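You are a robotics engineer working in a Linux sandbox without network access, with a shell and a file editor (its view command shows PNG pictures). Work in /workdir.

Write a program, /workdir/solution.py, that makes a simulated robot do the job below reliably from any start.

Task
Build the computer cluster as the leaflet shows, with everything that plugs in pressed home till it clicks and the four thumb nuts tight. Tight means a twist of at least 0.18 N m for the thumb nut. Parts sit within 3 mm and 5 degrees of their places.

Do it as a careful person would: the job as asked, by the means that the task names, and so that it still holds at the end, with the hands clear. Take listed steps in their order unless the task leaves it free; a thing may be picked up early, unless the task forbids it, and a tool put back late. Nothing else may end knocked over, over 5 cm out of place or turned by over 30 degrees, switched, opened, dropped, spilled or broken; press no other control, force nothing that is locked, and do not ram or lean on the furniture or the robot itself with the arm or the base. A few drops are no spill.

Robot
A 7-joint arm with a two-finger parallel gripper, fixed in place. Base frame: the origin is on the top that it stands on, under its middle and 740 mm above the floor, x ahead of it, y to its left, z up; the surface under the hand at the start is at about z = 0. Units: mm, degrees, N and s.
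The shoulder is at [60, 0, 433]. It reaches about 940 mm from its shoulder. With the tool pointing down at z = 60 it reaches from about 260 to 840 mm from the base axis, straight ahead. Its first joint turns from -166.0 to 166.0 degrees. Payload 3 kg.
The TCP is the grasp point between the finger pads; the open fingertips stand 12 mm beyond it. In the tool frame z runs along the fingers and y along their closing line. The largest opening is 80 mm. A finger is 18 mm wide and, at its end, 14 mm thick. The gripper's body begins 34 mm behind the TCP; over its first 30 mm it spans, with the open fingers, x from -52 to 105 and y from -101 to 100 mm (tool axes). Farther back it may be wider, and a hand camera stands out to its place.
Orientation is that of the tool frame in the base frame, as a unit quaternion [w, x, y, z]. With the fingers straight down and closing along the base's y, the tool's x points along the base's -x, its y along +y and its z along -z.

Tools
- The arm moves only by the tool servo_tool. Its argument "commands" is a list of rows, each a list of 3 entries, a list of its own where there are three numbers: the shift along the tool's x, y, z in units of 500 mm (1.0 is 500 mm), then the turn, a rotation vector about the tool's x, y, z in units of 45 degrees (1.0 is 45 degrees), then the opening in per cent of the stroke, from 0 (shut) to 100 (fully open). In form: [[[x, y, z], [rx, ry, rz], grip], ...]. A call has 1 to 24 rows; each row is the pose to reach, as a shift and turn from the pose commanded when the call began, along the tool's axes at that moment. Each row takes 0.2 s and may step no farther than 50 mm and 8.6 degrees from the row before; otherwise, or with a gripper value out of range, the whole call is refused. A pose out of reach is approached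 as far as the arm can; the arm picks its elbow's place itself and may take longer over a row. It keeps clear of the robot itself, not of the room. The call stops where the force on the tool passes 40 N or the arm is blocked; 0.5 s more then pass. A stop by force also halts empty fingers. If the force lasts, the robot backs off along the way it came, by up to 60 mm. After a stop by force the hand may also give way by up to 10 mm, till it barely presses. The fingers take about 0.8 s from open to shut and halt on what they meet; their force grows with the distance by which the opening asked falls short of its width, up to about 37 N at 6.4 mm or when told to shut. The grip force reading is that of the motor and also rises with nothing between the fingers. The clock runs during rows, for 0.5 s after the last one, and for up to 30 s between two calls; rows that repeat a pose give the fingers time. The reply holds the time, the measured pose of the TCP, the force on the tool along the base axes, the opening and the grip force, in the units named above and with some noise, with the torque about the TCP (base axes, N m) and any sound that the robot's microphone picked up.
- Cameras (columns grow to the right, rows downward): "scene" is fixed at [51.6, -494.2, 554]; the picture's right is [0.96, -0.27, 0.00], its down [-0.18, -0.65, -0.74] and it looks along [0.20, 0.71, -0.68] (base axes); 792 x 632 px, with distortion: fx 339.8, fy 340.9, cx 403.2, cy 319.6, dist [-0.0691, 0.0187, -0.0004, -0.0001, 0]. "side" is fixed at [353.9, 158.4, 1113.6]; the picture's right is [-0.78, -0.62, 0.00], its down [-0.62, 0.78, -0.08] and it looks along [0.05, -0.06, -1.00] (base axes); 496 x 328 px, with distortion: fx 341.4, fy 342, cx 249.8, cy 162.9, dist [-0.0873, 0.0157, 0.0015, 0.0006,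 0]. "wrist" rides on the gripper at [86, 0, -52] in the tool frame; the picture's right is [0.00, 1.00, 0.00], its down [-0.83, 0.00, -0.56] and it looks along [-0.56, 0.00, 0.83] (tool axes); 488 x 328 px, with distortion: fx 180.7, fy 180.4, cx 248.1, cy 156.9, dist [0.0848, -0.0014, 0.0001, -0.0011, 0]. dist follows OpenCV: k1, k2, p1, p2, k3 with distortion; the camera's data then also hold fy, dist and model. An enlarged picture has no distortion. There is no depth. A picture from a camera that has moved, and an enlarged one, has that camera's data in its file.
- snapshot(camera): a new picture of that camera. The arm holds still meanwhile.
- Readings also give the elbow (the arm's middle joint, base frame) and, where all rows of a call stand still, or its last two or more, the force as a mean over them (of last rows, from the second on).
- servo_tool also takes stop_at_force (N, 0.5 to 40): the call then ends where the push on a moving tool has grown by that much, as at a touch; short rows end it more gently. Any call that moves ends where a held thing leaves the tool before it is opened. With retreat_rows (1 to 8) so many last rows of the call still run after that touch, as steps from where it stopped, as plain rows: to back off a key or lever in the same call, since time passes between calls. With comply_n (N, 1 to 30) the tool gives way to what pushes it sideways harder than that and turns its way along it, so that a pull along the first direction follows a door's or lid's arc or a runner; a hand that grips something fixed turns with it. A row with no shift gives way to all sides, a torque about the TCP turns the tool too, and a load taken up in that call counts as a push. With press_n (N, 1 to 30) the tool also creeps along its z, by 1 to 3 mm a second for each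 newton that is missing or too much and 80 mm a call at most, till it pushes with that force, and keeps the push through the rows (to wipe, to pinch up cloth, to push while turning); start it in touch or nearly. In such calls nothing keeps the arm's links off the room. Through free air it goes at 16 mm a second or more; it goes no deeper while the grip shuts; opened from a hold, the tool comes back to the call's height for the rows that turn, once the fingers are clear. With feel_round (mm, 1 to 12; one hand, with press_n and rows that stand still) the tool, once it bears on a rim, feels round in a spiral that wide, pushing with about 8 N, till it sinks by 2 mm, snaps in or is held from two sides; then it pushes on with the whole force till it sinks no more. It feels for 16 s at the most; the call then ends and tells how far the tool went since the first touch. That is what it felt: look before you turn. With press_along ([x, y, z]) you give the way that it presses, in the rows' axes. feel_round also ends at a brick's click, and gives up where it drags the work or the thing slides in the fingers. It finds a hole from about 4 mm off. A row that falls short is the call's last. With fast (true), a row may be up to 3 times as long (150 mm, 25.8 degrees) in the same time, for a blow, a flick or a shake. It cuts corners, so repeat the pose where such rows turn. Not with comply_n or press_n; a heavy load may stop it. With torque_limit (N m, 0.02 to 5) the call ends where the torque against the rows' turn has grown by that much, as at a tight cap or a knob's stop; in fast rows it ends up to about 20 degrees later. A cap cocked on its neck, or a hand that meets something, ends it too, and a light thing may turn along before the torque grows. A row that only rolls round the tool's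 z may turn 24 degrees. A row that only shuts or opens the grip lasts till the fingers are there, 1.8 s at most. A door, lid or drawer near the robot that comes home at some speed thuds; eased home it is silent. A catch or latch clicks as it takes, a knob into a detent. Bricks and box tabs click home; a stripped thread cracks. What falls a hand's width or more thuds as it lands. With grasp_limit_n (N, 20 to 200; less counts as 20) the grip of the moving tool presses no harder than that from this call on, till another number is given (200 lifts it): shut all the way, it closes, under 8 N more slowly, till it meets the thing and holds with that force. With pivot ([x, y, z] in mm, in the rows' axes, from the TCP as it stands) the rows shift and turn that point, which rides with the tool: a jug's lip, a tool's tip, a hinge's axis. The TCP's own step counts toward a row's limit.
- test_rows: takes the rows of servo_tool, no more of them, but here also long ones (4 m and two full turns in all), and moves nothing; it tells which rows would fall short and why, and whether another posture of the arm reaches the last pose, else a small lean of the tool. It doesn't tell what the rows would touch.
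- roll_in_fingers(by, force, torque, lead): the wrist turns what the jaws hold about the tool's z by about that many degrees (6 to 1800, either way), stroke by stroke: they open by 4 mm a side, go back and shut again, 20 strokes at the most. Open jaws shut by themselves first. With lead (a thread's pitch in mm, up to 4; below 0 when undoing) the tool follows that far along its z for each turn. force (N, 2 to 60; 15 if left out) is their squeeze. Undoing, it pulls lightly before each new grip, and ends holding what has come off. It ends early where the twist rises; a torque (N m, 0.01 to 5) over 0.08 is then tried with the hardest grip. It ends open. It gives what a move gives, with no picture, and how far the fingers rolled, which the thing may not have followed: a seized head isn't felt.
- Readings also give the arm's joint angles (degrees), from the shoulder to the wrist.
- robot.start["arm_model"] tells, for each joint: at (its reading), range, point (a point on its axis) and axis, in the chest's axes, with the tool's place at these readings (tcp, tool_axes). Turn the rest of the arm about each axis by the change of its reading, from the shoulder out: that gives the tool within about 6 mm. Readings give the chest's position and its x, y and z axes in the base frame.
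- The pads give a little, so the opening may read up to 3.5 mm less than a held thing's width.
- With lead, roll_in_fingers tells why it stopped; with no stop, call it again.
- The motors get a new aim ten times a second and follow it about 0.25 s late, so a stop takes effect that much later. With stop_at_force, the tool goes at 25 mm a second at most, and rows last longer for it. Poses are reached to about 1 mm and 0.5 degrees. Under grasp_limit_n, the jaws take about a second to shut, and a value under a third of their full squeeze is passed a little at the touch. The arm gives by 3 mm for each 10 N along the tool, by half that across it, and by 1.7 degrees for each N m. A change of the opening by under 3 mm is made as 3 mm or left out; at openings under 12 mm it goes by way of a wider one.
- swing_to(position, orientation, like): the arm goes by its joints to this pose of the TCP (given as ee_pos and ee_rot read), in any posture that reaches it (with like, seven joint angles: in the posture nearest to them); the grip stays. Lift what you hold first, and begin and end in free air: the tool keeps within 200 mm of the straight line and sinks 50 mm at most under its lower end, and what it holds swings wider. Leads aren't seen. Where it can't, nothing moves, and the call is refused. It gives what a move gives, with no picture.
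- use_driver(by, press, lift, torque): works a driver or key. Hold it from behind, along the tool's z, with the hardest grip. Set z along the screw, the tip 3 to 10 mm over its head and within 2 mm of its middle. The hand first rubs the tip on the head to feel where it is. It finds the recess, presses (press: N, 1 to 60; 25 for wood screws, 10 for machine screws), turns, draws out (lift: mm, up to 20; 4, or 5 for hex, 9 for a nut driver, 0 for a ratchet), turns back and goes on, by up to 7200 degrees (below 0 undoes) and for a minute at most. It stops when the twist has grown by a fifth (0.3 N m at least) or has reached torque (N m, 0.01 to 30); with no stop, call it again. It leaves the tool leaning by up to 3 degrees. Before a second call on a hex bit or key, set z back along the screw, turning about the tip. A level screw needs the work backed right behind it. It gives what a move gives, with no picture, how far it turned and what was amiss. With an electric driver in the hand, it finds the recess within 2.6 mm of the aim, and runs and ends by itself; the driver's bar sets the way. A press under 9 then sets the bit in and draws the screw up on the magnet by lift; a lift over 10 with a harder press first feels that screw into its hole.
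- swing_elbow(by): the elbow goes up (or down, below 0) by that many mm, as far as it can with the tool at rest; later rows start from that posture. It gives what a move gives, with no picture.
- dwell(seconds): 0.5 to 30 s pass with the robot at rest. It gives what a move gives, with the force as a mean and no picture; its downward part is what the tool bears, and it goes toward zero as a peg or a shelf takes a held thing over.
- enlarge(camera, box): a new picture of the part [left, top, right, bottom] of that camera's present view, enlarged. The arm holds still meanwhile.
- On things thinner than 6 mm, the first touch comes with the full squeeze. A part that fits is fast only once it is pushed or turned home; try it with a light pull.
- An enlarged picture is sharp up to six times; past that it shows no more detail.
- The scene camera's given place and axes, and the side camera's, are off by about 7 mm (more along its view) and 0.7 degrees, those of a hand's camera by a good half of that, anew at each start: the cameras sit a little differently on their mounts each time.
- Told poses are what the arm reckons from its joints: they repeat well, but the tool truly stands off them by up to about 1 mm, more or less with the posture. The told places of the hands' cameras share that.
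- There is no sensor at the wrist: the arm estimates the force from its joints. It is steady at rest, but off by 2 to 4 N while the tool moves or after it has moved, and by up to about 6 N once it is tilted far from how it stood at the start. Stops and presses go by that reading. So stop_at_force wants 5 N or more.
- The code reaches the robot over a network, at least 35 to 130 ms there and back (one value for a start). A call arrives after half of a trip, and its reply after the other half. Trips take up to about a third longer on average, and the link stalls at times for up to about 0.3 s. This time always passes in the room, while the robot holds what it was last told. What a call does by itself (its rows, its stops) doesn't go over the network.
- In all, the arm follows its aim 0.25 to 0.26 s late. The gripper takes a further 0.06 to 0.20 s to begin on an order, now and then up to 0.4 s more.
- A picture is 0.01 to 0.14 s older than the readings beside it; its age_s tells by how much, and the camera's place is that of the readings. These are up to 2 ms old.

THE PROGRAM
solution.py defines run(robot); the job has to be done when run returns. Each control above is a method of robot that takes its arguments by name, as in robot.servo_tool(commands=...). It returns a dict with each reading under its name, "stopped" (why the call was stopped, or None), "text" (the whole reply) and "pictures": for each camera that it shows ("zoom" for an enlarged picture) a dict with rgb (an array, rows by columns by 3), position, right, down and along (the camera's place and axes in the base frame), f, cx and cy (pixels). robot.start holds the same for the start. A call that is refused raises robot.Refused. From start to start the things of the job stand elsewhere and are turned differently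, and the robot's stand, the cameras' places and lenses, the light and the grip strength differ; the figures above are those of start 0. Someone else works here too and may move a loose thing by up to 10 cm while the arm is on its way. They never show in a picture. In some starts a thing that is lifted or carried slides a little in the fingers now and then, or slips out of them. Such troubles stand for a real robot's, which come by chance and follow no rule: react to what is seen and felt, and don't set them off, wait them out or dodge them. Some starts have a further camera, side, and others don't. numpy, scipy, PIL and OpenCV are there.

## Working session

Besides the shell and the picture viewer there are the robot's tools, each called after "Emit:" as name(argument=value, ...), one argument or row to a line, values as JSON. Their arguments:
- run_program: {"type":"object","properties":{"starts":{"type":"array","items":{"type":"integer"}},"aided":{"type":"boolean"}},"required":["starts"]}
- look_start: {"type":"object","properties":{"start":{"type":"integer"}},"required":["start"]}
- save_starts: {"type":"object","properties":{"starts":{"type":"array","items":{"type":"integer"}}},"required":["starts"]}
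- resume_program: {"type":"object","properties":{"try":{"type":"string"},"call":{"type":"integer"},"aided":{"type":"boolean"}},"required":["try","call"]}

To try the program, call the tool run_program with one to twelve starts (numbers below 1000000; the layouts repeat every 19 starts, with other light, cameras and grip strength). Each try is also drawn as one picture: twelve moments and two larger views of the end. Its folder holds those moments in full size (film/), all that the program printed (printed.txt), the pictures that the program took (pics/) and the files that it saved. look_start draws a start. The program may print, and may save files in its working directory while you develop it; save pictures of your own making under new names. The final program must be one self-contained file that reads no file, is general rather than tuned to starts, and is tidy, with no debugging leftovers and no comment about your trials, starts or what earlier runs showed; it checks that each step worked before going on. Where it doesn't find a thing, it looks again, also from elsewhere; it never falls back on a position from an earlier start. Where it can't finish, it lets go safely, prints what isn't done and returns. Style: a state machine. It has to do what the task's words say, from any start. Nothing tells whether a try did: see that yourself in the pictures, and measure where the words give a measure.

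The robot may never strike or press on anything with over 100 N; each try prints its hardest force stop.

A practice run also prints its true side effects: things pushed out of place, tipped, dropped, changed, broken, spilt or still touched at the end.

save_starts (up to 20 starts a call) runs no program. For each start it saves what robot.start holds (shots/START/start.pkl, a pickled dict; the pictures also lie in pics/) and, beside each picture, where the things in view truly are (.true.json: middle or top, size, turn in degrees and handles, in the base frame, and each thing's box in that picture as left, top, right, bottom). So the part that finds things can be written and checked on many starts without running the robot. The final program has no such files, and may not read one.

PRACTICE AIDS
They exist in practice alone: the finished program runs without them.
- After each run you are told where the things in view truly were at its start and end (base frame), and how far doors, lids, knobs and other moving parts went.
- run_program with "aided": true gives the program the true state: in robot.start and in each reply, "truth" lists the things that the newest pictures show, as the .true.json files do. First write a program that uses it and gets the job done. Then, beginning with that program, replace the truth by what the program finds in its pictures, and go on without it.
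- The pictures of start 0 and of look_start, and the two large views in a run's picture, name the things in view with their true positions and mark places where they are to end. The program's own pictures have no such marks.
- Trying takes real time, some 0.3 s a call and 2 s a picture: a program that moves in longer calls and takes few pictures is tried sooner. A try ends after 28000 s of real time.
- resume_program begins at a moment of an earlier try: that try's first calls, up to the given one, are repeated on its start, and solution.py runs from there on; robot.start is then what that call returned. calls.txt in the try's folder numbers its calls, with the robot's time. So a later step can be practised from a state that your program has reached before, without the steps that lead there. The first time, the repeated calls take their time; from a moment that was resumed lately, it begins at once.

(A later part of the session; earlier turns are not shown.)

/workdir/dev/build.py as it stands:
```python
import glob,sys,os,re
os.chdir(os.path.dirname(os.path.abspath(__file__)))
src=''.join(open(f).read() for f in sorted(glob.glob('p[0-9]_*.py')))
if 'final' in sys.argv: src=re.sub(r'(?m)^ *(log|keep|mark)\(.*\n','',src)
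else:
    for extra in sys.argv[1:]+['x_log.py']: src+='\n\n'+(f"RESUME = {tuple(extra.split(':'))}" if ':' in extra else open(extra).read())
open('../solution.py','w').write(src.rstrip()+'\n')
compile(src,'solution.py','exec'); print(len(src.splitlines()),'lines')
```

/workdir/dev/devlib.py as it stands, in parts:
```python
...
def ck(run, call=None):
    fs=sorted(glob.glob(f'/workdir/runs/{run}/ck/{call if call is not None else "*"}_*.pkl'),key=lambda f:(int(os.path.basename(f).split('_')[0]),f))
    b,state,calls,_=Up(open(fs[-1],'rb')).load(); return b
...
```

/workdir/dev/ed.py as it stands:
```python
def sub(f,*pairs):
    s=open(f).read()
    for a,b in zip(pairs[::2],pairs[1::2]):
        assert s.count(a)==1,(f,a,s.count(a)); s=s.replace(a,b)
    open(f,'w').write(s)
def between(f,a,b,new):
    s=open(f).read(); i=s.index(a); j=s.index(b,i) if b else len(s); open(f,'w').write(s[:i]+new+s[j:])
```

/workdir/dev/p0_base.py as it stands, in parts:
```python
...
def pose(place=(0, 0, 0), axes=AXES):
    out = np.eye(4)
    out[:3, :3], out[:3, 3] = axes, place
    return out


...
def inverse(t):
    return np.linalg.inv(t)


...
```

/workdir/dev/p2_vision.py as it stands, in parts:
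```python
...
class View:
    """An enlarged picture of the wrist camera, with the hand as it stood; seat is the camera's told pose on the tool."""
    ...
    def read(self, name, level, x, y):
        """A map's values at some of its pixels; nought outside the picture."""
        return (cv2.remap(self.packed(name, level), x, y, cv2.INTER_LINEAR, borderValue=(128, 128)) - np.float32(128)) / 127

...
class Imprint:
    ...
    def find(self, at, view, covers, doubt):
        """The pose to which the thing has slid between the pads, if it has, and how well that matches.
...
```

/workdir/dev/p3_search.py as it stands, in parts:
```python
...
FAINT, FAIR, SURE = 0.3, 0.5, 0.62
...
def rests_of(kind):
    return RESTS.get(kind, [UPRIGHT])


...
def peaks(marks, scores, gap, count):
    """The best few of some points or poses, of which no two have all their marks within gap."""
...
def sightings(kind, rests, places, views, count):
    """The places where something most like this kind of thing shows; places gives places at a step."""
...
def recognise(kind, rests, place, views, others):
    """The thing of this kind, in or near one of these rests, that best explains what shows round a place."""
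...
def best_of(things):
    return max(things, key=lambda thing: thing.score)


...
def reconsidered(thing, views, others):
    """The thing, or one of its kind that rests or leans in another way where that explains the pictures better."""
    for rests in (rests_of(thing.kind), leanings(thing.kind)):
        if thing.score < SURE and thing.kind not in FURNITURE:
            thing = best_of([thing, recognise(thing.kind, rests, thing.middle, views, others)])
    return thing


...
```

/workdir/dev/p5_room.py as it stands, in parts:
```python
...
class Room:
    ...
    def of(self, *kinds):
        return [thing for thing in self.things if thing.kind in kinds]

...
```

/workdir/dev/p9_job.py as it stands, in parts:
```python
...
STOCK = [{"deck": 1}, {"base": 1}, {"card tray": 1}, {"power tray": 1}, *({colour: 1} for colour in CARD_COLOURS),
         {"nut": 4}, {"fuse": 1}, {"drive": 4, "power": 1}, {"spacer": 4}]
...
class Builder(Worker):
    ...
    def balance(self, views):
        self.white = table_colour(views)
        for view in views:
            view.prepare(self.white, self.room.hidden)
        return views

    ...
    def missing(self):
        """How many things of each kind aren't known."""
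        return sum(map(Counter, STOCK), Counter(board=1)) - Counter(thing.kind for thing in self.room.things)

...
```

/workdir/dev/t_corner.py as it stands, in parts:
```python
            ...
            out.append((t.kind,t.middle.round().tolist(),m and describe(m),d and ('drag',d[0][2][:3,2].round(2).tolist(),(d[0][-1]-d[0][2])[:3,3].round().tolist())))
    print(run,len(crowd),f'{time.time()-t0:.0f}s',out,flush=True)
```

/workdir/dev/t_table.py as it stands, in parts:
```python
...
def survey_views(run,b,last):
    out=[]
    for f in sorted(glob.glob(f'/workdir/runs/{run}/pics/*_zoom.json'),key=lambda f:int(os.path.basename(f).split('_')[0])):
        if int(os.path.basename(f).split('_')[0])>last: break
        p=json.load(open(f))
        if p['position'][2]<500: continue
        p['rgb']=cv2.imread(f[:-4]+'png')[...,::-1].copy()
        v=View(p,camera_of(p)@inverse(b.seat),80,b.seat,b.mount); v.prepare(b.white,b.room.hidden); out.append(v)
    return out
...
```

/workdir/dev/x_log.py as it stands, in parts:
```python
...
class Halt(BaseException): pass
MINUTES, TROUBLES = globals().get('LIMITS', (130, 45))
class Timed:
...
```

```bash
cd /workdir/dev; cat t_all.py; echo ------; cat t_search.py; echo ------; cat p3_search.py | sed -n 100,199p; ls /workdir/runs | tr '\n' ' ' | cut -c1-1500; ls /workdir/runs/028_start44 /workdir/runs/028_start44/pics | head -30
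```

```text
from devlib import *
import resource
COUNTS={'board':1,'leaflet':1,'deck':1,'base':1,'card tray':1,'power tray':1,'red':1,'yellow':1,'blue':1,'purple':1,'nut':4,'fuse':1,'drive':5,'spacer':4}
def mosaic(views,things,out):
    xr,yr,s=(-20,960),(-620,860),1.0; acc=None
    eye=views[0].eye
    for half in (0,1):
        im=np.zeros((1480,980,3),np.uint8)
        for v in views:
            if (v.eye[1]>0)==half:
                o,ok=ortho(v,shift(z=5),xr,yr,s); im[ok]=o[ok]; e=v.eye
        for t in things:
            p,tn,seen,_=t.model.edges_from(carry(inverse(t.at),e)); P=carry(t.at,p[seen]); G=e+(P-e)*((5-e[2])/(P[:,2:]-e[2]))
            if t.kind!='stand':
                for g in G: cv2.circle(im,(int(g[0]-xr[0]),int(yr[1]-g[1])),0,(255,0,255),-1)
                if t.kind not in FURNITURE: cv2.putText(im,f'{t.kind[:3]}{t.score*100:.0f}',(int(G[:,0].max()-xr[0]),int(yr[1]-G[:,1].mean())),0,.4,(0,0,255),1)
        acc=im if acc is None else np.hstack([acc,im])
    cv2.imwrite(out,acc)
if __name__=='__main__':
  for s in map(int,sys.argv[1:]):
    views=load_views(run_dir(s)+'/fine.pkl'); m=pickle.load(open(run_dir(s)+'/fine_more.pkl','rb')); room=Room(chain_for(s)); line=f'{s}: '; T=truth(s); t00=time.process_time()
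    for kind,n in COUNTS.items():
        for v in views:
            if kind in('board','deck'): v.prepare(m['white'],room.hidden)
            v.discount(room.things)
        t0=time.process_time()
        found=hunt((kind,'power') if kind=='drive' else (kind,),2 if kind=='spacer' else 1,room.places,views,room.things,n+2)
        room.things+=found[:n]; errs=[]
        for t in found[:n]:
            c=[np.linalg.norm(t.middle-x['centre']) for x in T if x['kind']==t.kind]
            errs.append(f'{t.score*100:.0f}'+(f'!{min(c):.0f}' if c and min(c)>5 else ''))
        line+=f'{kind[:6]}({time.process_time()-t0:.0f}s) '+','.join(errs)+(f'/{found[n].score*100:.0f}' if len(found)>n else '')+' '
    rss=resource.getrusage(0).ru_maxrss//1000
    print(line,f'{time.process_time()-t00:.0f}s',resource.getrusage(0).ru_maxrss//1000,'MB',flush=True); mosaic(views,room.things,f'/tmp/m{s}.png')
    pickle.dump([(t.kind,t.at,t.score) for t in room.things],open(f'/tmp/things{s}.pkl','wb'))
------
from devlib import *
import time,json
def truth(s):
    seen={}
    for f in sorted(glob.glob(f'/workdir/shots/{s%19}/pics/*.true.json')):
        for t in json.load(open(f))['things']: seen[(t['name'],tuple(t['centre']))]=t
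    return list(seen.values())
def table_white(views):
    px=np.vstack([v.rgb[::8,::8].reshape(-1,3) for v in views]).astype(float); b=px.sum(1); lo,hi=np.percentile(b,[55,85])
    return np.median(px[(b>=lo)&(b<=hi)],0)
if __name__=='__main__':
  for s in map(int,sys.argv[1:]):
    views=load_views(f'/workdir/runs/007_start{s}/wide.pkl')[:24]; white=table_white(views)
    known=[]
    for kind in ('board','leaflet'):
        for v in views: v.expect(white,known)
        t0=time.time(); g=grain_of(kind); places=lattice(np.arange(0,1000,1.3*g),np.arange(-700,700,1.3*g),[0.]); places=places[np.linalg.norm(places,axis=1)<1000]
        found=sightings(kind,RESTS.get(kind,[UPRIGHT]),places,views,4); t1=time.time(); out=[]
        for at in found:
            at=polish(MODELS[kind],at,views,(g,g,.01,.01,.01,5),g*.7); sc=likeness(MODELS[kind],at[None],views,g*.4)[0]
            out.append((sc,at))
        out.sort(key=lambda o:-o[0]); known.append(Thing(kind,out[0][1]))
        print(s,kind,f'{t1-t0:.1f}s {time.time()-t1:.1f}s',' | '.join(f'{sc:.2f} {carry(at,MODELS[kind].middle)[:2].round()} {heading(at[:,0]):.0f}' for sc,at in out))
    sheet([draw(v,[(t.model,t.at) for t in known],1) for v in views],cols=4,out=f'/tmp/s{s}.png')
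------
        left = left[np.linalg.norm(marks[left] - marks[left[0]], axis=-1).max(-1) > gap]
    return found


def sightings(kind, rests, places, views, count):
    """The places where something most like this kind of thing shows; places gives places at a step."""
    grain = grain_of(kind)
    places = places(2.6 * grain)
    scores = np.max([likeness(MODELS[kind], resting(MODELS[kind], axes, places), views, 3 * grain, 8)
                     for rest in rests for axes in headings(kind, rest, 5 * grain)], axis=0)
    places = places[np.argsort(-scores)[:min(600, (scores > 0.2 * scores.max()).sum())]]
    places = (places[:, None] + 0.65 * grain * lattice([-1, 1], [-1, 1], [0])).reshape(-1, 3)
    if not len(places):
        return places
    scores = tried(kind, rests, places, views, 1.3 * grain, 30)[1].max(0)
    return places[peaks(places[:, None], scores, min(0.6 * MODELS[kind].radius + 6, 80), count)]


def oddness(kind, poses):
    """How unlikely poses are for a thing at rest: sunk into the table, high up, tilted or turned over."""
    foot = lowest(poses, MODELS[kind].shell[::3])
    leans = np.degrees(np.arccos((poses[:, 2, :3] @ np.array([rest[2, :3] for rest in rests_of(kind)]).T).clip(-1, 1)))
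    return 0.02 * np.maximum(-foot - 1, 0) + 0.001 * (np.abs(foot) + leans.min(1) + leans[:, 0].clip(0, 15 if kind == "nut" else 70))


def judged(kind, at, views, others):
    """A thing at the pose near this one that fits the edges, with a score for how well it explains the pictures."""
    model, near = MODELS[kind], [other for other in others if other.distance(carry(at, MODELS[kind].middle)) < 60]
    doubt = (30, 30, 0.3, 0.1, 0.1, 30) if kind in FIXTURES else (30, 30, 30, 8, 8, 30)
    covers = [other for other in near if other.kind not in FURNITURE or other.site]
    at, support = fit(model, at, views, doubt, 0.5 * grain_of(kind) + 1, covers, shift(*carry(at, model.middle)))
    gap = min([lowest(at, model.shell)] + [other.distance(carry(at, model.shell[::3])).min() for other in near])
    sunk, afloat = max(-gap - 2.5, 0), np.clip(gap - 3, 0, 15) * (kind != "leaflet")
    colour = likeness(model, at[None], views, 0.4 * grain_of(kind), 90)[0]
    return Thing(kind, at, np.sqrt(colour * support) - oddness(kind, at[None])[0] - 0.02 * sunk - 0.006 * afloat)


def recognise(kind, rests, place, views, others):
    """The thing of this kind, in or near one of these rests, that best explains what shows round a place."""
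    model, grain, small = MODELS[kind], grain_of(kind), kind not in FURNITURE
    views = [view for view in views if view.shows(place, 1.2 * model.radius)]
    ground = grounded(place[None], others if small else [])
    places = ground + lattice(*[np.arange(-2, 3) * grain] * 2, [0, 7, 14, 21] if small else [0])
    scatter = (grain, grain, 4, 9, 9, 7) if small else (grain / 2, grain / 2, 0.01, 0.01, 0.01, 400 / model.radius)
    poses, scores = tried(kind, rests, places, views, grain, 40)
    poses, scores, found = poses.reshape(-1, 4, 4), scores.ravel(), [Thing(kind, shift(*(place - model.middle)), 0.0)]
    for k in peaks(carry(poses, model.corners[::7]), scores, 3.5 * grain, 4):
        if scores[k] > max(0.8 * scores.max(), 0.1):
            at = polish(model, poses[k], views, scatter, 0.7 * grain, lambda trials: oddness(kind, trials))
            found.append(judged(kind, at, views, others))
    return best_of(found)


def levelled(thing):
    """The thing's pose, laid flat on the table if it nearly lies so."""
    up = max((rest[2, :3] for rest in rests_of(thing.kind)), key=lambda up: up @ thing.at[2, :3])
    lean = Rotation.align_vectors([EZ], [thing.at[:3, :3] @ up])[0]
    at = pose(axes=lean.as_matrix() @ thing.at[:3, :3])
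    at = moved(at, thing.middle - carry(at, thing.model.middle))
    foot, slight = lowest(at, thing.model.corners), np.degrees(lean.magnitude()) < min(5, 100 / thing.model.radius)
    if thing.kind in FURNITURE:
        return at if slight else thing.at
    return moved(at, -foot / 2 * EZ) if slight and abs(foot + 0.3) < 0.9 else thing.at


def best_of(things):
    return max(things, key=lambda thing: thing.score)


def reversals(thing):
    """The poses in which a part looks much the same: end for end, and the power module also back to front."""
    centre = shift(z=thing.model.solids[0].middle[2])
    axes = AXES if thing.kind == "power" else [EX] * (thing.kind in (*PLUGS, "nut"))
    return [thing.at @ centre @ turn(axis, 180) @ inverse(centre) for axis in axes]


def reconsidered(thing, views, others):
    """The thing, or one of its kind that rests or leans in another way where that explains the pictures better."""
    for rests in (rests_of(thing.kind), leanings(thing.kind)):
        if thing.score < SURE and thing.kind not in FURNITURE:
            thing = best_of([thing, recognise(thing.kind, rests, thing.middle, views, others)])
    return thing


def hunt(wanted, rests, places, views, others):
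    """The likeliest things of some kinds that look alike; wanted tells how many of each, rests how many rests to try."""
    total, found = sum(wanted.values()), []
    sites = np.vstack([sightings(kind, rests_of(kind)[:rests], places, views, 2 * count + 1 + 9 * (kind == "leaflet"))
                       for kind, count in wanted.items()])
    for k in peaks(sites[:, None], np.arange(len(sites), 0, -1), 12, len(sites)):
        if sum(thing.score > SURE for thing in found) < total:
            new = best_of([recognise(kind, rests_of(kind)[:rests], sites[k], views, others) for kind in wanted])
            twins = [thing for thing in found if np.linalg.norm(thing.middle - new.middle) < 0.6 * new.model.radius]
            found = [thing for thing in found if thing not in twins] + [best_of([new, *twins])]
    found = [reconsidered(thing, views, others) for thing in sorted(found, key=lambda thing: -thing.score)[:total + 1]]
    found.sort(key=lambda thing: -thing.score)
    log('hunt', [(t.kind, t.middle.round().tolist(), round(float(t.score), 2)) for t in found])
    return [thing for kind, count in wanted.items() for thing in [t for t in found if t.kind == kind and t.score > FAINT][:count]]


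002_start1 003_start3 004_start3 005_start5 006_start8 006_start9 007_start0 007_start13 007_start3 007_start9 008_start0 008_start13 008_start16 009_start1 009_start2 009_start3 009_start4 009_start5 009_start6 009_start7 009_start8 010_start1 010_start10 010_start11 010_start12 010_start14 010_start15 010_start4 010_start9 011_start10 011_start12 011_start4 011_start9 012_start12 013_start12 014_start10 014_start12 014_start4 014_start9 015_start4 016_start4 017_start12 018_start4 019_start4 020_start4 021_start1 021_start11 021_start12 021_start14 021_start4 021_start9 022_start1 022_start11 022_start12 022_start14 022_start4 022_start9 023_start1 023_start11 023_start12 023_start14 023_start4 023_start9 024_start19 024_start21 024_start22 024_start23 024_start24 024_start25 024_start27 024_start32 024_start33 024_start34 024_start35 024_start36 025_start19 026_start19 026_start21 026_start32 026_start33 026_start34 026_start35 027_start38 027_start39 027_start40 027_start45 027_start47 027_start48 027_start49 027_start50 027_start51 027_start53 027_start54 027_start56 028_start41 028_start42 028_start43 028_start44 028_start46 028_start52 028_start55 028_start58 028_start59 028_start68 028_start69 028_start70 
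/workdir/runs/028_start44:
calls.txt
ck
film
film.png
k
log.txt
pics
printed.txt
replies.txt
solution.py

/workdir/runs/028_start44/pics:
000_scene.json
000_scene.png
000_side.json
000_side.png
000_wrist.json
000_wrist.png
004_zoom.json
004_zoom.png
005_zoom.json
005_zoom.png
006_zoom.json
006_zoom.png
007_zoom.json
007_zoom.png
011_zoom.json
011_zoom.png
012_zoom.json
```

```bash
cd /workdir/dev; sed -n 78,142p p2_vision.py; grep -n "def picture" -A16 p7_arm.py; cat ../runs/028_start44/pics/004_zoom.json; grep -n "^==" ../runs/028_start44/log.txt | head -8; sed -n 1,60p ../runs/028_start44/calls.txt | cut -c1-60 | awk '{printf "%s | ", $0}'; cat t_44.py
```

```text
        mask = np.zeros(self.rgb.shape[:2], np.uint8)
        for corners in shapes:
            if ((corners - self.eye) @ self.axes[:, 2]).min() > 10:
                cv2.fillConvexPoly(mask, cv2.convexHull(self.project(corners).round().astype(np.int32)), 1)
        return cv2.dilate(mask, np.ones((2 * int(grow) + 1,) * 2, np.uint8))

    def packed(self, name, level):
        """A map of the picture in bytes, halved level times: its edges' directions, what is in the clear, or a colour."""
        if (name, level) not in self.maps:
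            if name == "edges":
                found = self.edge_layer(level) * self.layer("clear", level)[..., None]
            elif level > 1:
                found = cv2.pyrDown(self.layer(name, level - 1))
            elif name == "clear":
                found = self.clear_layer(level)
            else:
                found = self.colour_layer(name, level) * self.layer("clear", level)
            self.maps[name, level] = np.uint8(127.0 * found + 128.5)
        return self.maps[name, level]

    def layer(self, name, level):
        return (self.packed(name, level) - np.float32(128)) / 127

    def read(self, name, level, x, y):
        """A map's values at some of its pixels; nought outside the picture."""
        return (cv2.remap(self.packed(name, level), x, y, cv2.INTER_LINEAR, borderValue=(128, 128)) - np.float32(128)) / 127

    def reduced(self, level):
        rgb = self.rgb
        for _ in range(level):
            rgb = cv2.pyrDown(rgb)
        return np.float32(rgb)

    @lru_cache(maxsize=8)
    def tone(self, level):
        return cv2.GaussianBlur(np.log(self.reduced(level) + 40), (0, 0), 0.7 if level == 0 else 0.3)

    def clear_layer(self, level):
        clear = 1 - self.outline([carry(self.tool, finger.corners) for finger in self.hand.fingers], 2 + self.scale(self.tool[:3, 3]))
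        if self.hidden:
            rows, columns = (spread(0, end, 10) for end in self.size[::-1])
            hidden = self.hidden(self.ground(lattice(rows, columns)[:, ::-1], 45), self.eye).reshape(len(rows), -1)
            clear = clear * (1 - cv2.resize(np.float32(cv2.dilate(np.uint8(hidden), None)), tuple(self.size)))
        return clear[::level + 1, ::level + 1]

    def edge_layer(self, level):
        x, y = (cv2.Sobel(self.tone(level), -1, *order, scale=1 / 8) for order in ((1, 0), (0, 1)))
        even, odd = (cv2.transform(product, np.ones((1, 3))) for product in (x * x - y * y, 2 * x * y))
        strength = cv2.magnitude(even, odd) + (0.025 * 1.3 ** level) ** 2
        return cv2.GaussianBlur(cv2.merge([even / strength, odd / strength]), (0, 0), 0.8)

    def colour_layer(self, name, level):
        if name == "grille":
            return np.maximum(self.layer("black", level), self.layer("print", level))
        scale = self.scale(self.ground(self.size / 2, 10))
        shapes = [carry(thing.at, solid.corners) for thing in self.known if self.shows(thing.middle, thing.model.radius)
                  for solid in thing.model.solids
                  if solid.colour == name != "green" or name in LOOKS_LIKE.get(solid.colour, ()) and solid.half[2] > 1.5]
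        free = 1 - self.outline(shapes, 1 + scale)[::level + 1, ::level + 1] if shapes else 1
        rgb = self.reduced(0 if name == "print" else level)
        balanced = cv2.transform(rgb, np.c_[np.diag(1 / self.white), 2 / self.white])
        hue, saturation, brightness = cv2.split(cv2.cvtColor(balanced, cv2.COLOR_RGB2HSV))
        if name == "print":
            paper = cv2.morphologyEx(brightness, cv2.MORPH_CLOSE, np.ones((2 * int(scale + 1) + 1,) * 2, np.uint8))
            ink = within(1 - brightness / paper, (0.14, 9), 0.1) * (paper > 0.5) * (saturation < 0.25)
81:    def picture(self, pixel, zoom):
82-        """An enlarged picture round a pixel of the plain one."""
83-        if not self.still:
84-            self.wait()
85-        size = np.array(self.lens["rgb"].shape[1::-1])
86-        half = size / np.clip(zoom, 1.05, 6) / 2
87-        middle = np.clip(pixel, half, size - half)
88-        box = np.r_[middle - half, middle + half].round().astype(int).tolist()
89-        reply = self.robot.enlarge(camera="wrist", box=box)
90-        self.still = True
91-        return View(reply["pictures"]["zoom"], self.tool, self.opening, self.seat, self.mount)
92-
93:    def picture_of(self, points):
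94-        """The closest picture that holds all these points."""
95-        pixels, size = self.pixel(points, self.tool), self.lens["rgb"].shape[1::-1]
96-        lo, hi = np.clip(pixels.min(0), 0, size), np.clip(pixels.max(0), 0, size)
97-        return self.picture((lo + hi) / 2, (size / (hi - lo + 6)).min())
98-
99-
{"position": [399.7, 100.4, 529.8], "right": [-0.2841, 0.9588, -0.0022], "down": [0.7916, 0.2358, 0.5638], "along": [0.5411, 0.1584, -0.8259], "f": 356.9, "cx": 449.5, "cy": 293.6, "age_s": 0.026}1:== rise call 0 t 0 wall 0 cpu 1 103MB
2:== choose call 1 t 1 wall 1 cpu 1 104MB
3:== find_leaflet call 1 t 1 wall 1 cpu 1 104MB
9:== choose call 17 t 13 wall 45 cpu 11 139MB
10:== take_stock call 17 t 13 wall 45 cpu 11 139MB
47:== choose call 125 t 100 wall 640 cpu 94 227MB
48:== clear_base call 125 t 100 wall 640 cpu 94 227MB
49:== choose call 125 t 100 wall 642 cpu 94 227MB
1 1.2 s servo_tool | 2 2.5 s swing_to | 3 3.3 s servo_tool | 4 3.4 s enlarge | 5 3.5 s enlarge | 6 3.6 s enlarge | 7 3.6 s enlarge | 8 6.4 s swing_to | 9 7.2 s servo_tool | 10 7.2 s enlarge | 11 7.3 s enlarge | 12 7.4 s enlarge | 13 11.9 s swing_to | 14 12.7 s servo_tool | 15 12.8 s enlarge | 16 12.8 s enlarge | 17 12.9 s enlarge | 18 25.2 s swing_to | 19 26.0 s servo_tool | 20 26.0 s enlarge | 21 26.1 s enlarge | 22 26.2 s enlarge | 23 26.3 s enlarge | 24 26.4 s enlarge | 25 26.4 s enlarge | 26 26.5 s enlarge | 27 26.6 s enlarge | 28 26.7 s enlarge | 29 26.8 s enlarge | 30 31.4 s swing_to | 31 32.2 s servo_tool | 32 32.3 s enlarge | 33 32.4 s enlarge | 34 32.5 s enlarge | 35 32.5 s enlarge | 36 32.6 s enlarge | 37 32.7 s enlarge | 38 32.8 s enlarge | 39 35.5 s swing_to | 40 36.3 s servo_tool | 41 36.3 s enlarge | 42 36.4 s enlarge | 43 37.9 s swing_to | 44 38.7 s servo_tool | 45 38.8 s enlarge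 | 46 38.9 s enlarge | 47 39.0 s enlarge | 48 39.0 s enlarge | 49 41.8 s swing_to | 50 42.6 s servo_tool | 51 42.6 s enlarge | 52 42.7 s enlarge | 53 42.8 s enlarge | 54 42.9 s enlarge | 55 43.0 s enlarge | 56 43.1 s enlarge | 57 43.1 s enlarge | 58 43.2 s enlarge | 59 43.3 s enlarge | 60 47.8 s swing_to | from devlib import *
b=ck('028_start44'); 
ims=[]
for n in (119,120):
    views,fitted,things=kept('028_start44',n); kind,at=fitted[0]
    room=copy(b.room); room.things=[Thing(k,a) for k,a in things if k!='blue']
    for v in views: v.prepare(v.white,room.hidden); v.discount(room.things)
    t0=time.time()
    if n==119:
        mid=Thing(kind,at).middle
        def places(step):
            p=room.places(step); return grounded(p[np.linalg.norm((p-mid)[:,:2],axis=1)<190],room.things)
        f=hunt({'blue':1},6,places,views,room.things)[0]
    else:
        print('from hunt',judged('blue',polish(f.model,f.at,views,(3,3,3,5,5,5),2,lambda p:oddness('blue',p)),views,room.things).score)
        f=reconsidered(judged('blue',at,views,room.things),views,room.things)
    print(n,f.score,f.middle,f.at[2],time.time()-t0)
    ims+=[draw(v,[(f.model,f.at)],1) for v in views if v.shows(f.middle,0)][:2]
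cv2.imwrite('/workdir/pics/k.png',np.hstack(ims))
import re
def at_state(run,state,k): return ck(run,[int(m[1]) for l in open(f'/workdir/runs/{run}/log.txt') for m in [re.match(f'== {state} call (\\d+)',l)] if m][k])
def trial(b,f):
    room=b.room; f.doubt=0; room.things.append(f); goals=[s for k,s in b.open_sites()[0] if k==f.kind][:1]
    for o in room.things: o.doubt=0 if o.loose else o.doubt
    t0=time.time(); m=next_move(room,f,goals,b.q,(f,)); print(m and describe(m),m and [o.kind for s in m.stops for o in s.blockers],time.time()-t0)
    if not m:
        why(room,f,[Site("here",None,guises(f))],8); d=plan_drag(room,f,b.q); print(d and (d.length,d.on_top))
b=at_state('028_start44','search_near',2); print([t.kind for t in b.lost]); trial(b,f)
views,fitted,things=kept('028_start59',295)
b=ck('028_start59',1605); print([t.kind for t in b.lost]); trial(b,Thing(*fitted[0]))
```

```bash
cd /workdir/dev; sed -n 30,62p p2_vision.py; cat > t_stock.py <<'E'
from devlib import *
import re
from PIL import Image
for run in sys.argv[1:]:
    L=open(f'/workdir/runs/{run}/log.txt').read().split('\n')
    i=[k for k,l in enumerate(L) if l.startswith('== take_stock')][-1]; c0=int(L[i].split()[3]); j=next(k for k in range(i+1,len(L)) if L[k].startswith('==')); c1=int(L[j].split()[3])
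    b=ck(run,c1); old=list(b.room.things); views=[]
    for f in sorted(glob.glob(f'/workdir/runs/{run}/pics/*_zoom.json')):
        n=int(os.path.basename(f).split('_')[0]); d=json.load(open(f))
        if c0<n<=c1 and d['position'][2]>520 and d['f']>700:
            d['rgb']=np.array(Image.open(f[:-4]+'png').convert('RGB'))
            told=pose(d['position'],np.array([d['right'],d['down'],d['along']]).T)
            views.append(View(d,told@inverse(b.seat),80,b.seat,b.mount))
    b.room.things=b.room.of('stand','leaflet','board'); b.balance(views); t0=time.time()
    log=lambda *a:None
    for wanted in STOCK: b.find(wanted,views,2 if 'spacer' in wanted else 1)
    print(run,len(views),f'{time.time()-t0:.0f}s',dict(b.missing()))
    out=''
    for t in b.room.things[3:]:
        o=min((o for o in old if o.kind==t.kind),key=lambda o:np.linalg.norm(o.middle-t.middle),default=None)
        d=np.linalg.norm(o.middle-t.middle) if o else 999
        out+=f'{t.kind[:5]} {t.score:.2f}/{o.score if o else 0:.2f}'+(f' !{d:.0f}' if d>3 else '')+(f' up{t.at[2,2]:.1f}' if t.at[2,2]<.9 and t.kind=='nut' else '')+'; '
    print(out,flush=True)
E
(timeout 280 python3 t_stock.py 028_start44 028_start68 > /tmp/a.txt 2>&1 &  timeout 280 python3 t_stock.py 028_start42 028_start59 > /tmp/b.txt 2>&1; wait); cat /tmp/a.txt /tmp/b.txt
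```

```text
        self.centre = np.array([picture["cx"], picture["cy"]]) - 0.5
        self.size = np.array(self.rgb.shape[1::-1])
        self.tool, self.told, self.opening, self.hand = tool, tool @ seat, opening, hand_at(round(opening, 1))
        self.aim(mount)
        self.white, self.known, self.hidden, self.maps = None, [], None, {}

    def aim(self, mount):
        """Takes account of how the camera truly sits on its mount."""
        self.camera = self.told @ mount
        self.eye, self.axes = self.camera[:3, 3], self.camera[:3, :3]

    def prepare(self, white, hidden):
        """Sets the table's colour, and the test for which places the room's fixtures hide."""
        self.white, self.hidden, self.maps = white, hidden, {}

    def discount(self, known):
        """Sets the things whose colours are not to count for any other."""
        self.known, self.maps = known, {key: found for key, found in self.maps.items() if key[0] in ("edges", "clear") and key[1]}

    def project(self, points):
        c = (points - self.eye) @ self.axes
        return c[..., :2] / np.maximum(c[..., 2:], 1) * self.f + self.centre

    def inside(self, pixels, margin=2):
        return ((pixels >= margin) & (pixels <= self.size - 1 - margin)).all(-1)

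    def shows(self, point, radius):
        return self.inside(self.project(point), -radius * self.scale(point))

    def sees(self, points, covers):
        """Which points neither the hand nor one of some things hides."""
        seen = np.ones(len(points), bool)
        for cover, place in [(self.hand, self.tool), *((other.model, other.at) for other in covers)]:
hunt [('deck', [160.0, -324.0, 9.0], 0.61), ('deck', [403.0, 153.0, 13.0], 0.27)]
hunt [('base', [283.0, -51.0, 44.0], 0.5), ('base', [409.0, 245.0, 45.0], 0.26)]
hunt [('card tray', [403.0, 225.0, 6.0], 0.74)]
hunt [('power tray', [400.0, -334.0, 8.0], 0.58), ('power tray', [24.0, -45.0, 8.0], 0.27)]
hunt [('red', [379.0, 344.0, 7.0], 0.74)]
hunt [('yellow', [529.0, 307.0, 6.0], 0.73)]
hunt [('blue', [488.0, 75.0, 9.0], 0.64)]
hunt [('purple', [401.0, 97.0, 7.0], 0.72)]
hunt [('nut', [477.0, -254.0, 8.0], 0.77), ('nut', [389.0, -97.0, 8.0], 0.72), ('nut', [448.0, -81.0, 7.0], 0.71), ('nut', [563.0, -321.0, 6.0], 0.7)]
hunt [('fuse', [259.0, -395.0, 1.0], 0.73)]
hunt [('drive', [478.0, 323.0, 6.0], 0.79), ('drive', [204.0, 251.0, 8.0], 0.66), ('power', [366.0, -401.0, 13.0], 0.59), ('drive', [331.0, 306.0, 11.0], 0.58), ('drive', [143.0, 268.0, 17.0], 0.54), ('drive', [412.0, 248.0, 11.0], 0.27)]
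hunt [('spacer', [478.0, -28.0, 27.0], 0.74), ('spacer', [485.0, -402.0, 6.0], 0.59), ('spacer', [375.0, -368.0, 32.0], 0.57), ('spacer', [306.0, -226.0, 28.0], 0.52), ('spacer', [82.0, 393.0, 8.0], 0.44)]
028_start44 60 66s {}
deck 0.61/0.63; base 0.50/0.54; card  0.74/0.79; power 0.58/0.67; red 0.74/0.85; yello 0.73/0.75; blue 0.64/0.56 !4; purpl 0.72/0.78; nut 0.77/0.84; nut 0.72/0.88; nut 0.71/0.84; nut 0.70/0.75; fuse 0.73/0.76; drive 0.79/0.79; drive 0.66/0.69; drive 0.58/0.63; drive 0.54/0.56; power 0.59/0.59; space 0.74/0.82; space 0.59/0.64; space 0.57/0.62; space 0.52/0.69; 
hunt [('deck', [232.0, -36.0, 12.0], 0.57), ('deck', [207.0, 522.0, 18.0], 0.23)]
hunt [('base', [283.0, 249.0, 45.0], 0.49), ('base', [389.0, -32.0, 44.0], 0.24)]
hunt [('card tray', [402.0, 526.0, 8.0], 0.74)]
hunt [('power tray', [401.0, -32.0, 9.0], 0.61), ('power tray', [212.0, 535.0, 8.0], 0.27)]
hunt [('red', [367.0, 648.0, 9.0], 0.7)]
hunt [('yellow', [419.0, 286.0, 9.0], 0.68)]
hunt [('blue', [491.0, 590.0, 10.0], 0.64)]
hunt [('purple', [333.0, 738.0, 16.0], 0.7)]
hunt [('nut', [546.0, -47.0, 7.0], 0.66), ('nut', [404.0, -89.0, 12.0], 0.64), ('nut', [411.0, -172.0, 10.0], 0.6), ('nut', [339.0, -55.0, 11.0], 0.5), ('nut', [337.0, -56.0, 9.0], 0.47)]
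hunt [('fuse', [395.0, 201.0, 5.0], 0.75)]
hunt [('drive', [402.0, 738.0, 13.0], 0.63), ('power', [448.0, 175.0, 17.0], 0.61), ('drive', [222.0, 575.0, 21.0], 0.6), ('drive', [222.0, 575.0, 21.0], 0.6), ('drive', [330.0, 528.0, 11.0], 0.59), ('drive', [195.0, 435.0, 13.0], 0.54)]
hunt [('spacer', [349.0, -211.0, 36.0], 0.63), ('spacer', [433.0, 348.0, 27.0], 0.6), ('spacer', [451.0, 17.0, 35.0], 0.6), ('spacer', [182.0, 315.0, 29.0], 0.6), ('spacer', [229.0, 482.0, 8.0], 0.42)]
028_start68 58 78s {}
deck 0.57/0.52; base 0.49/0.51; card  0.74/0.71; power 0.61/0.57; red 0.70/0.70; yello 0.68/0.70; blue 0.64/0.62 !5; purpl 0.70/0.68; nut 0.66/0.68; nut 0.64/0.66; nut 0.60/0.59 up0.0; nut 0.50/0.52 !4 up0.9; fuse 0.75/0.69; drive 0.63/0.62; drive 0.60/0.59; drive 0.60/0.59; drive 0.59/0.61; power 0.61/0.60 !8; space 0.63/0.65 !15; space 0.60/0.60 !5; space 0.60/0.61; space 0.60/0.58 !5; 
hunt [('deck', [236.0, 82.0, 11.0], 0.57), ('deck', [367.0, 638.0, 15.0], 0.24)]
hunt [('base', [283.0, 349.0, 45.0], 0.52), ('base', [241.0, 83.0, 45.0], 0.17)]
hunt [('card tray', [401.0, 626.0, 6.0], 0.76)]
hunt [('power tray', [400.0, 66.0, 9.0], 0.68)]
hunt [('red', [364.0, 762.0, 10.0], 0.7)]
hunt [('yellow', [488.0, 678.0, 12.0], 0.69)]
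hunt [('blue', [480.0, 508.0, 8.0], 0.73)]
hunt [('purple', [532.0, 679.0, 7.0], 0.62)]
hunt [('nut', [269.0, -97.0, 7.0], 0.8), ('nut', [484.0, 161.0, 9.0], 0.71), ('nut', [440.0, 269.0, 7.0], 0.71), ('nut', [411.0, 335.0, 7.0], 0.68)]
hunt [('fuse', [352.0, -132.0, 4.0], 0.73)]
hunt [('drive', [280.0, 606.0, 14.0], 0.66), ('drive', [473.0, 580.0, 11.0], 0.64), ('drive', [170.0, 350.0, 6.0], 0.64), ('power', [561.0, 67.0, 10.0], 0.63), ('drive', [439.0, 416.0, 7.0], 0.63), ('drive', [411.0, 553.0, 9.0], 0.35)]
hunt [('spacer', [294.0, -173.0, 33.0], 0.84), ('spacer', [483.0, 121.0, 31.0], 0.74), ('spacer', [492.0, 209.0, 33.0], 0.7), ('spacer', [417.0, 158.0, 33.0], 0.67)]
028_start42 60 49s {}
deck 0.57/0.56; base 0.52/0.54; card  0.76/0.76; power 0.68/0.69; red 0.70/0.76; yello 0.69/0.67 !3; blue 0.73/0.72; purpl 0.62/0.63 !3; nut 0.80/0.70 !6; nut 0.71/0.75; nut 0.71/0.75; nut 0.68/0.75; fuse 0.73/0.68; drive 0.66/0.68; drive 0.64/0.62 !4; drive 0.64/0.62; drive 0.63/0.72; power 0.63/0.68; space 0.84/0.76 !7; space 0.74/0.75; space 0.70/0.72 !4; space 0.67/0.66; 
hunt [('deck', [217.0, -117.0, 13.0], 0.66)]
hunt [('base', [283.0, 150.0, 45.0], 0.55), ('base', [406.0, -135.0, 45.0], 0.23)]
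hunt [('card tray', [402.0, 425.0, 9.0], 0.77)]
hunt [('power tray', [398.0, -133.0, 9.0], 0.69)]
hunt [('red', [347.0, 545.0, 9.0], 0.8)]
hunt [('yellow', [443.0, 308.0, 10.0], 0.79)]
hunt [('blue', [392.0, 64.0, 10.0], 0.79)]
hunt [('purple', [442.0, 571.0, 9.0], 0.76)]
hunt [('nut', [383.0, 136.0, 10.0], 0.85), ('nut', [475.0, -162.0, 10.0], 0.82), ('nut', [461.0, 155.0, 9.0], 0.81), ('nut', [398.0, -345.0, 10.0], 0.8)]
hunt [('fuse', [475.0, 41.0, 4.0], 0.76)]
hunt [('power', [401.0, -43.0, 16.0], 0.81), ('drive', [396.0, 182.0, 6.0], 0.73), ('drive', [117.0, 344.0, 8.0], 0.7), ('drive', [130.0, 229.0, 6.0], 0.67), ('drive', [103.0, 442.0, 7.0], 0.65)]
hunt [('spacer', [200.0, -265.0, 32.0], 0.87), ('spacer', [579.0, -252.0, 30.0], 0.84), ('spacer', [396.0, 254.0, 31.0], 0.74), ('spacer', [327.0, 8.0, 31.0], 0.69)]
028_start59 58 37s {}
deck 0.66/0.61; base 0.55/0.55; card  0.77/0.75; power 0.69/0.66; red 0.80/0.77; yello 0.79/0.80; blue 0.79/0.74; purpl 0.76/0.76; nut 0.85/0.80; nut 0.82/0.75; nut 0.81/0.74; nut 0.80/0.76 !3; fuse 0.76/0.68; drive 0.73/0.71; drive 0.70/0.68; drive 0.67/0.66; drive 0.65/0.64; power 0.81/0.80; space 0.87/0.84; space 0.84/0.85; space 0.74/0.70; space 0.69/0.59; 
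```

```bash
cd /workdir/dev; cat > /tmp/e1.py <<'E'
from ed import *
between('p3_search.py','def hunt(wanted','    log(\'hunt\'','''def distinct(things):
    """The things, the likeliest first, without those that lie where a likelier one does."""
    kept = []
    for thing in sorted(things, key=lambda thing: -thing.score):
        if all(np.linalg.norm(thing.middle - other.middle) > 0.6 * thing.model.radius for other in kept):
            kept.append(thing)
    return kept


def hunt(wanted, rests, places, views, others):
    """The likeliest things of some kinds that look alike; wanted tells how many of each, rests how many rests to try."""
    total, found = sum(wanted.values()), []
    sites = np.vstack([sightings(kind, rests_of(kind)[:rests], places, views, 2 * count + 1 + 9 * (kind == "leaflet"))
                       for kind, count in wanted.items()])
    for k in peaks(sites[:, None], np.arange(len(sites), 0, -1), 12, len(sites)):
        if sum(thing.score > SURE for thing in found) < total:
            found = distinct([*found, best_of([recognise(kind, rests_of(kind)[:rests], sites[k], views, others) for kind in wanted])])
    found = distinct([reconsidered(thing, views, others) for thing in found[:total + 1]])
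''')
E
PYTHONPATH=. python3 /tmp/e1.py; sed -n '/^def distinct/,$p' p3_search.py; sed -i 's/^    log=lambda \*a:None$/    pass/' t_stock.py; timeout 200 python3 t_stock.py 028_start68 | grep -E "drive|028"; sed -i "s/(130, 45)/(128, 45)/" x_log.py; python3 build.py; mkdir -p bak029; cp p*.py bak029/
```

```text
def distinct(things):
    """The things, the likeliest first, without those that lie where a likelier one does."""
    kept = []
    for thing in sorted(things, key=lambda thing: -thing.score):
        if all(np.linalg.norm(thing.middle - other.middle) > 0.6 * thing.model.radius for other in kept):
            kept.append(thing)
    return kept


def hunt(wanted, rests, places, views, others):
    """The likeliest things of some kinds that look alike; wanted tells how many of each, rests how many rests to try."""
    total, found = sum(wanted.values()), []
    sites = np.vstack([sightings(kind, rests_of(kind)[:rests], places, views, 2 * count + 1 + 9 * (kind == "leaflet"))
                       for kind, count in wanted.items()])
    for k in peaks(sites[:, None], np.arange(len(sites), 0, -1), 12, len(sites)):
        if sum(thing.score > SURE for thing in found) < total:
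            found = distinct([*found, best_of([recognise(kind, rests_of(kind)[:rests], sites[k], views, others) for kind in wanted])])
    found = distinct([reconsidered(thing, views, others) for thing in found[:total + 1]])
    log('hunt', [(t.kind, t.middle.round().tolist(), round(float(t.score), 2)) for t in found])
    return [thing for kind, count in wanted.items() for thing in [t for t in found if t.kind == kind and t.score > FAINT][:count]]


hunt [('drive', [402.0, 738.0, 13.0], 0.63), ('power', [448.0, 175.0, 17.0], 0.61), ('drive', [222.0, 575.0, 21.0], 0.6), ('drive', [330.0, 528.0, 11.0], 0.59), ('drive', [195.0, 435.0, 13.0], 0.54)]
028_start68 58 77s {}
deck 0.57/0.52; base 0.49/0.51; card  0.74/0.71; power 0.61/0.57; red 0.70/0.70; yello 0.68/0.70; blue 0.64/0.62 !5; purpl 0.70/0.68; nut 0.66/0.68; nut 0.64/0.66; nut 0.60/0.59 up0.0; nut 0.50/0.52 !4 up0.9; fuse 0.75/0.69; drive 0.63/0.62; drive 0.60/0.59; drive 0.59/0.61; drive 0.54/0.52 !4; power 0.61/0.60 !8; space 0.63/0.65 !15; space 0.60/0.60 !5; space 0.60/0.61; space 0.60/0.58 !5; 
2575 lines
```

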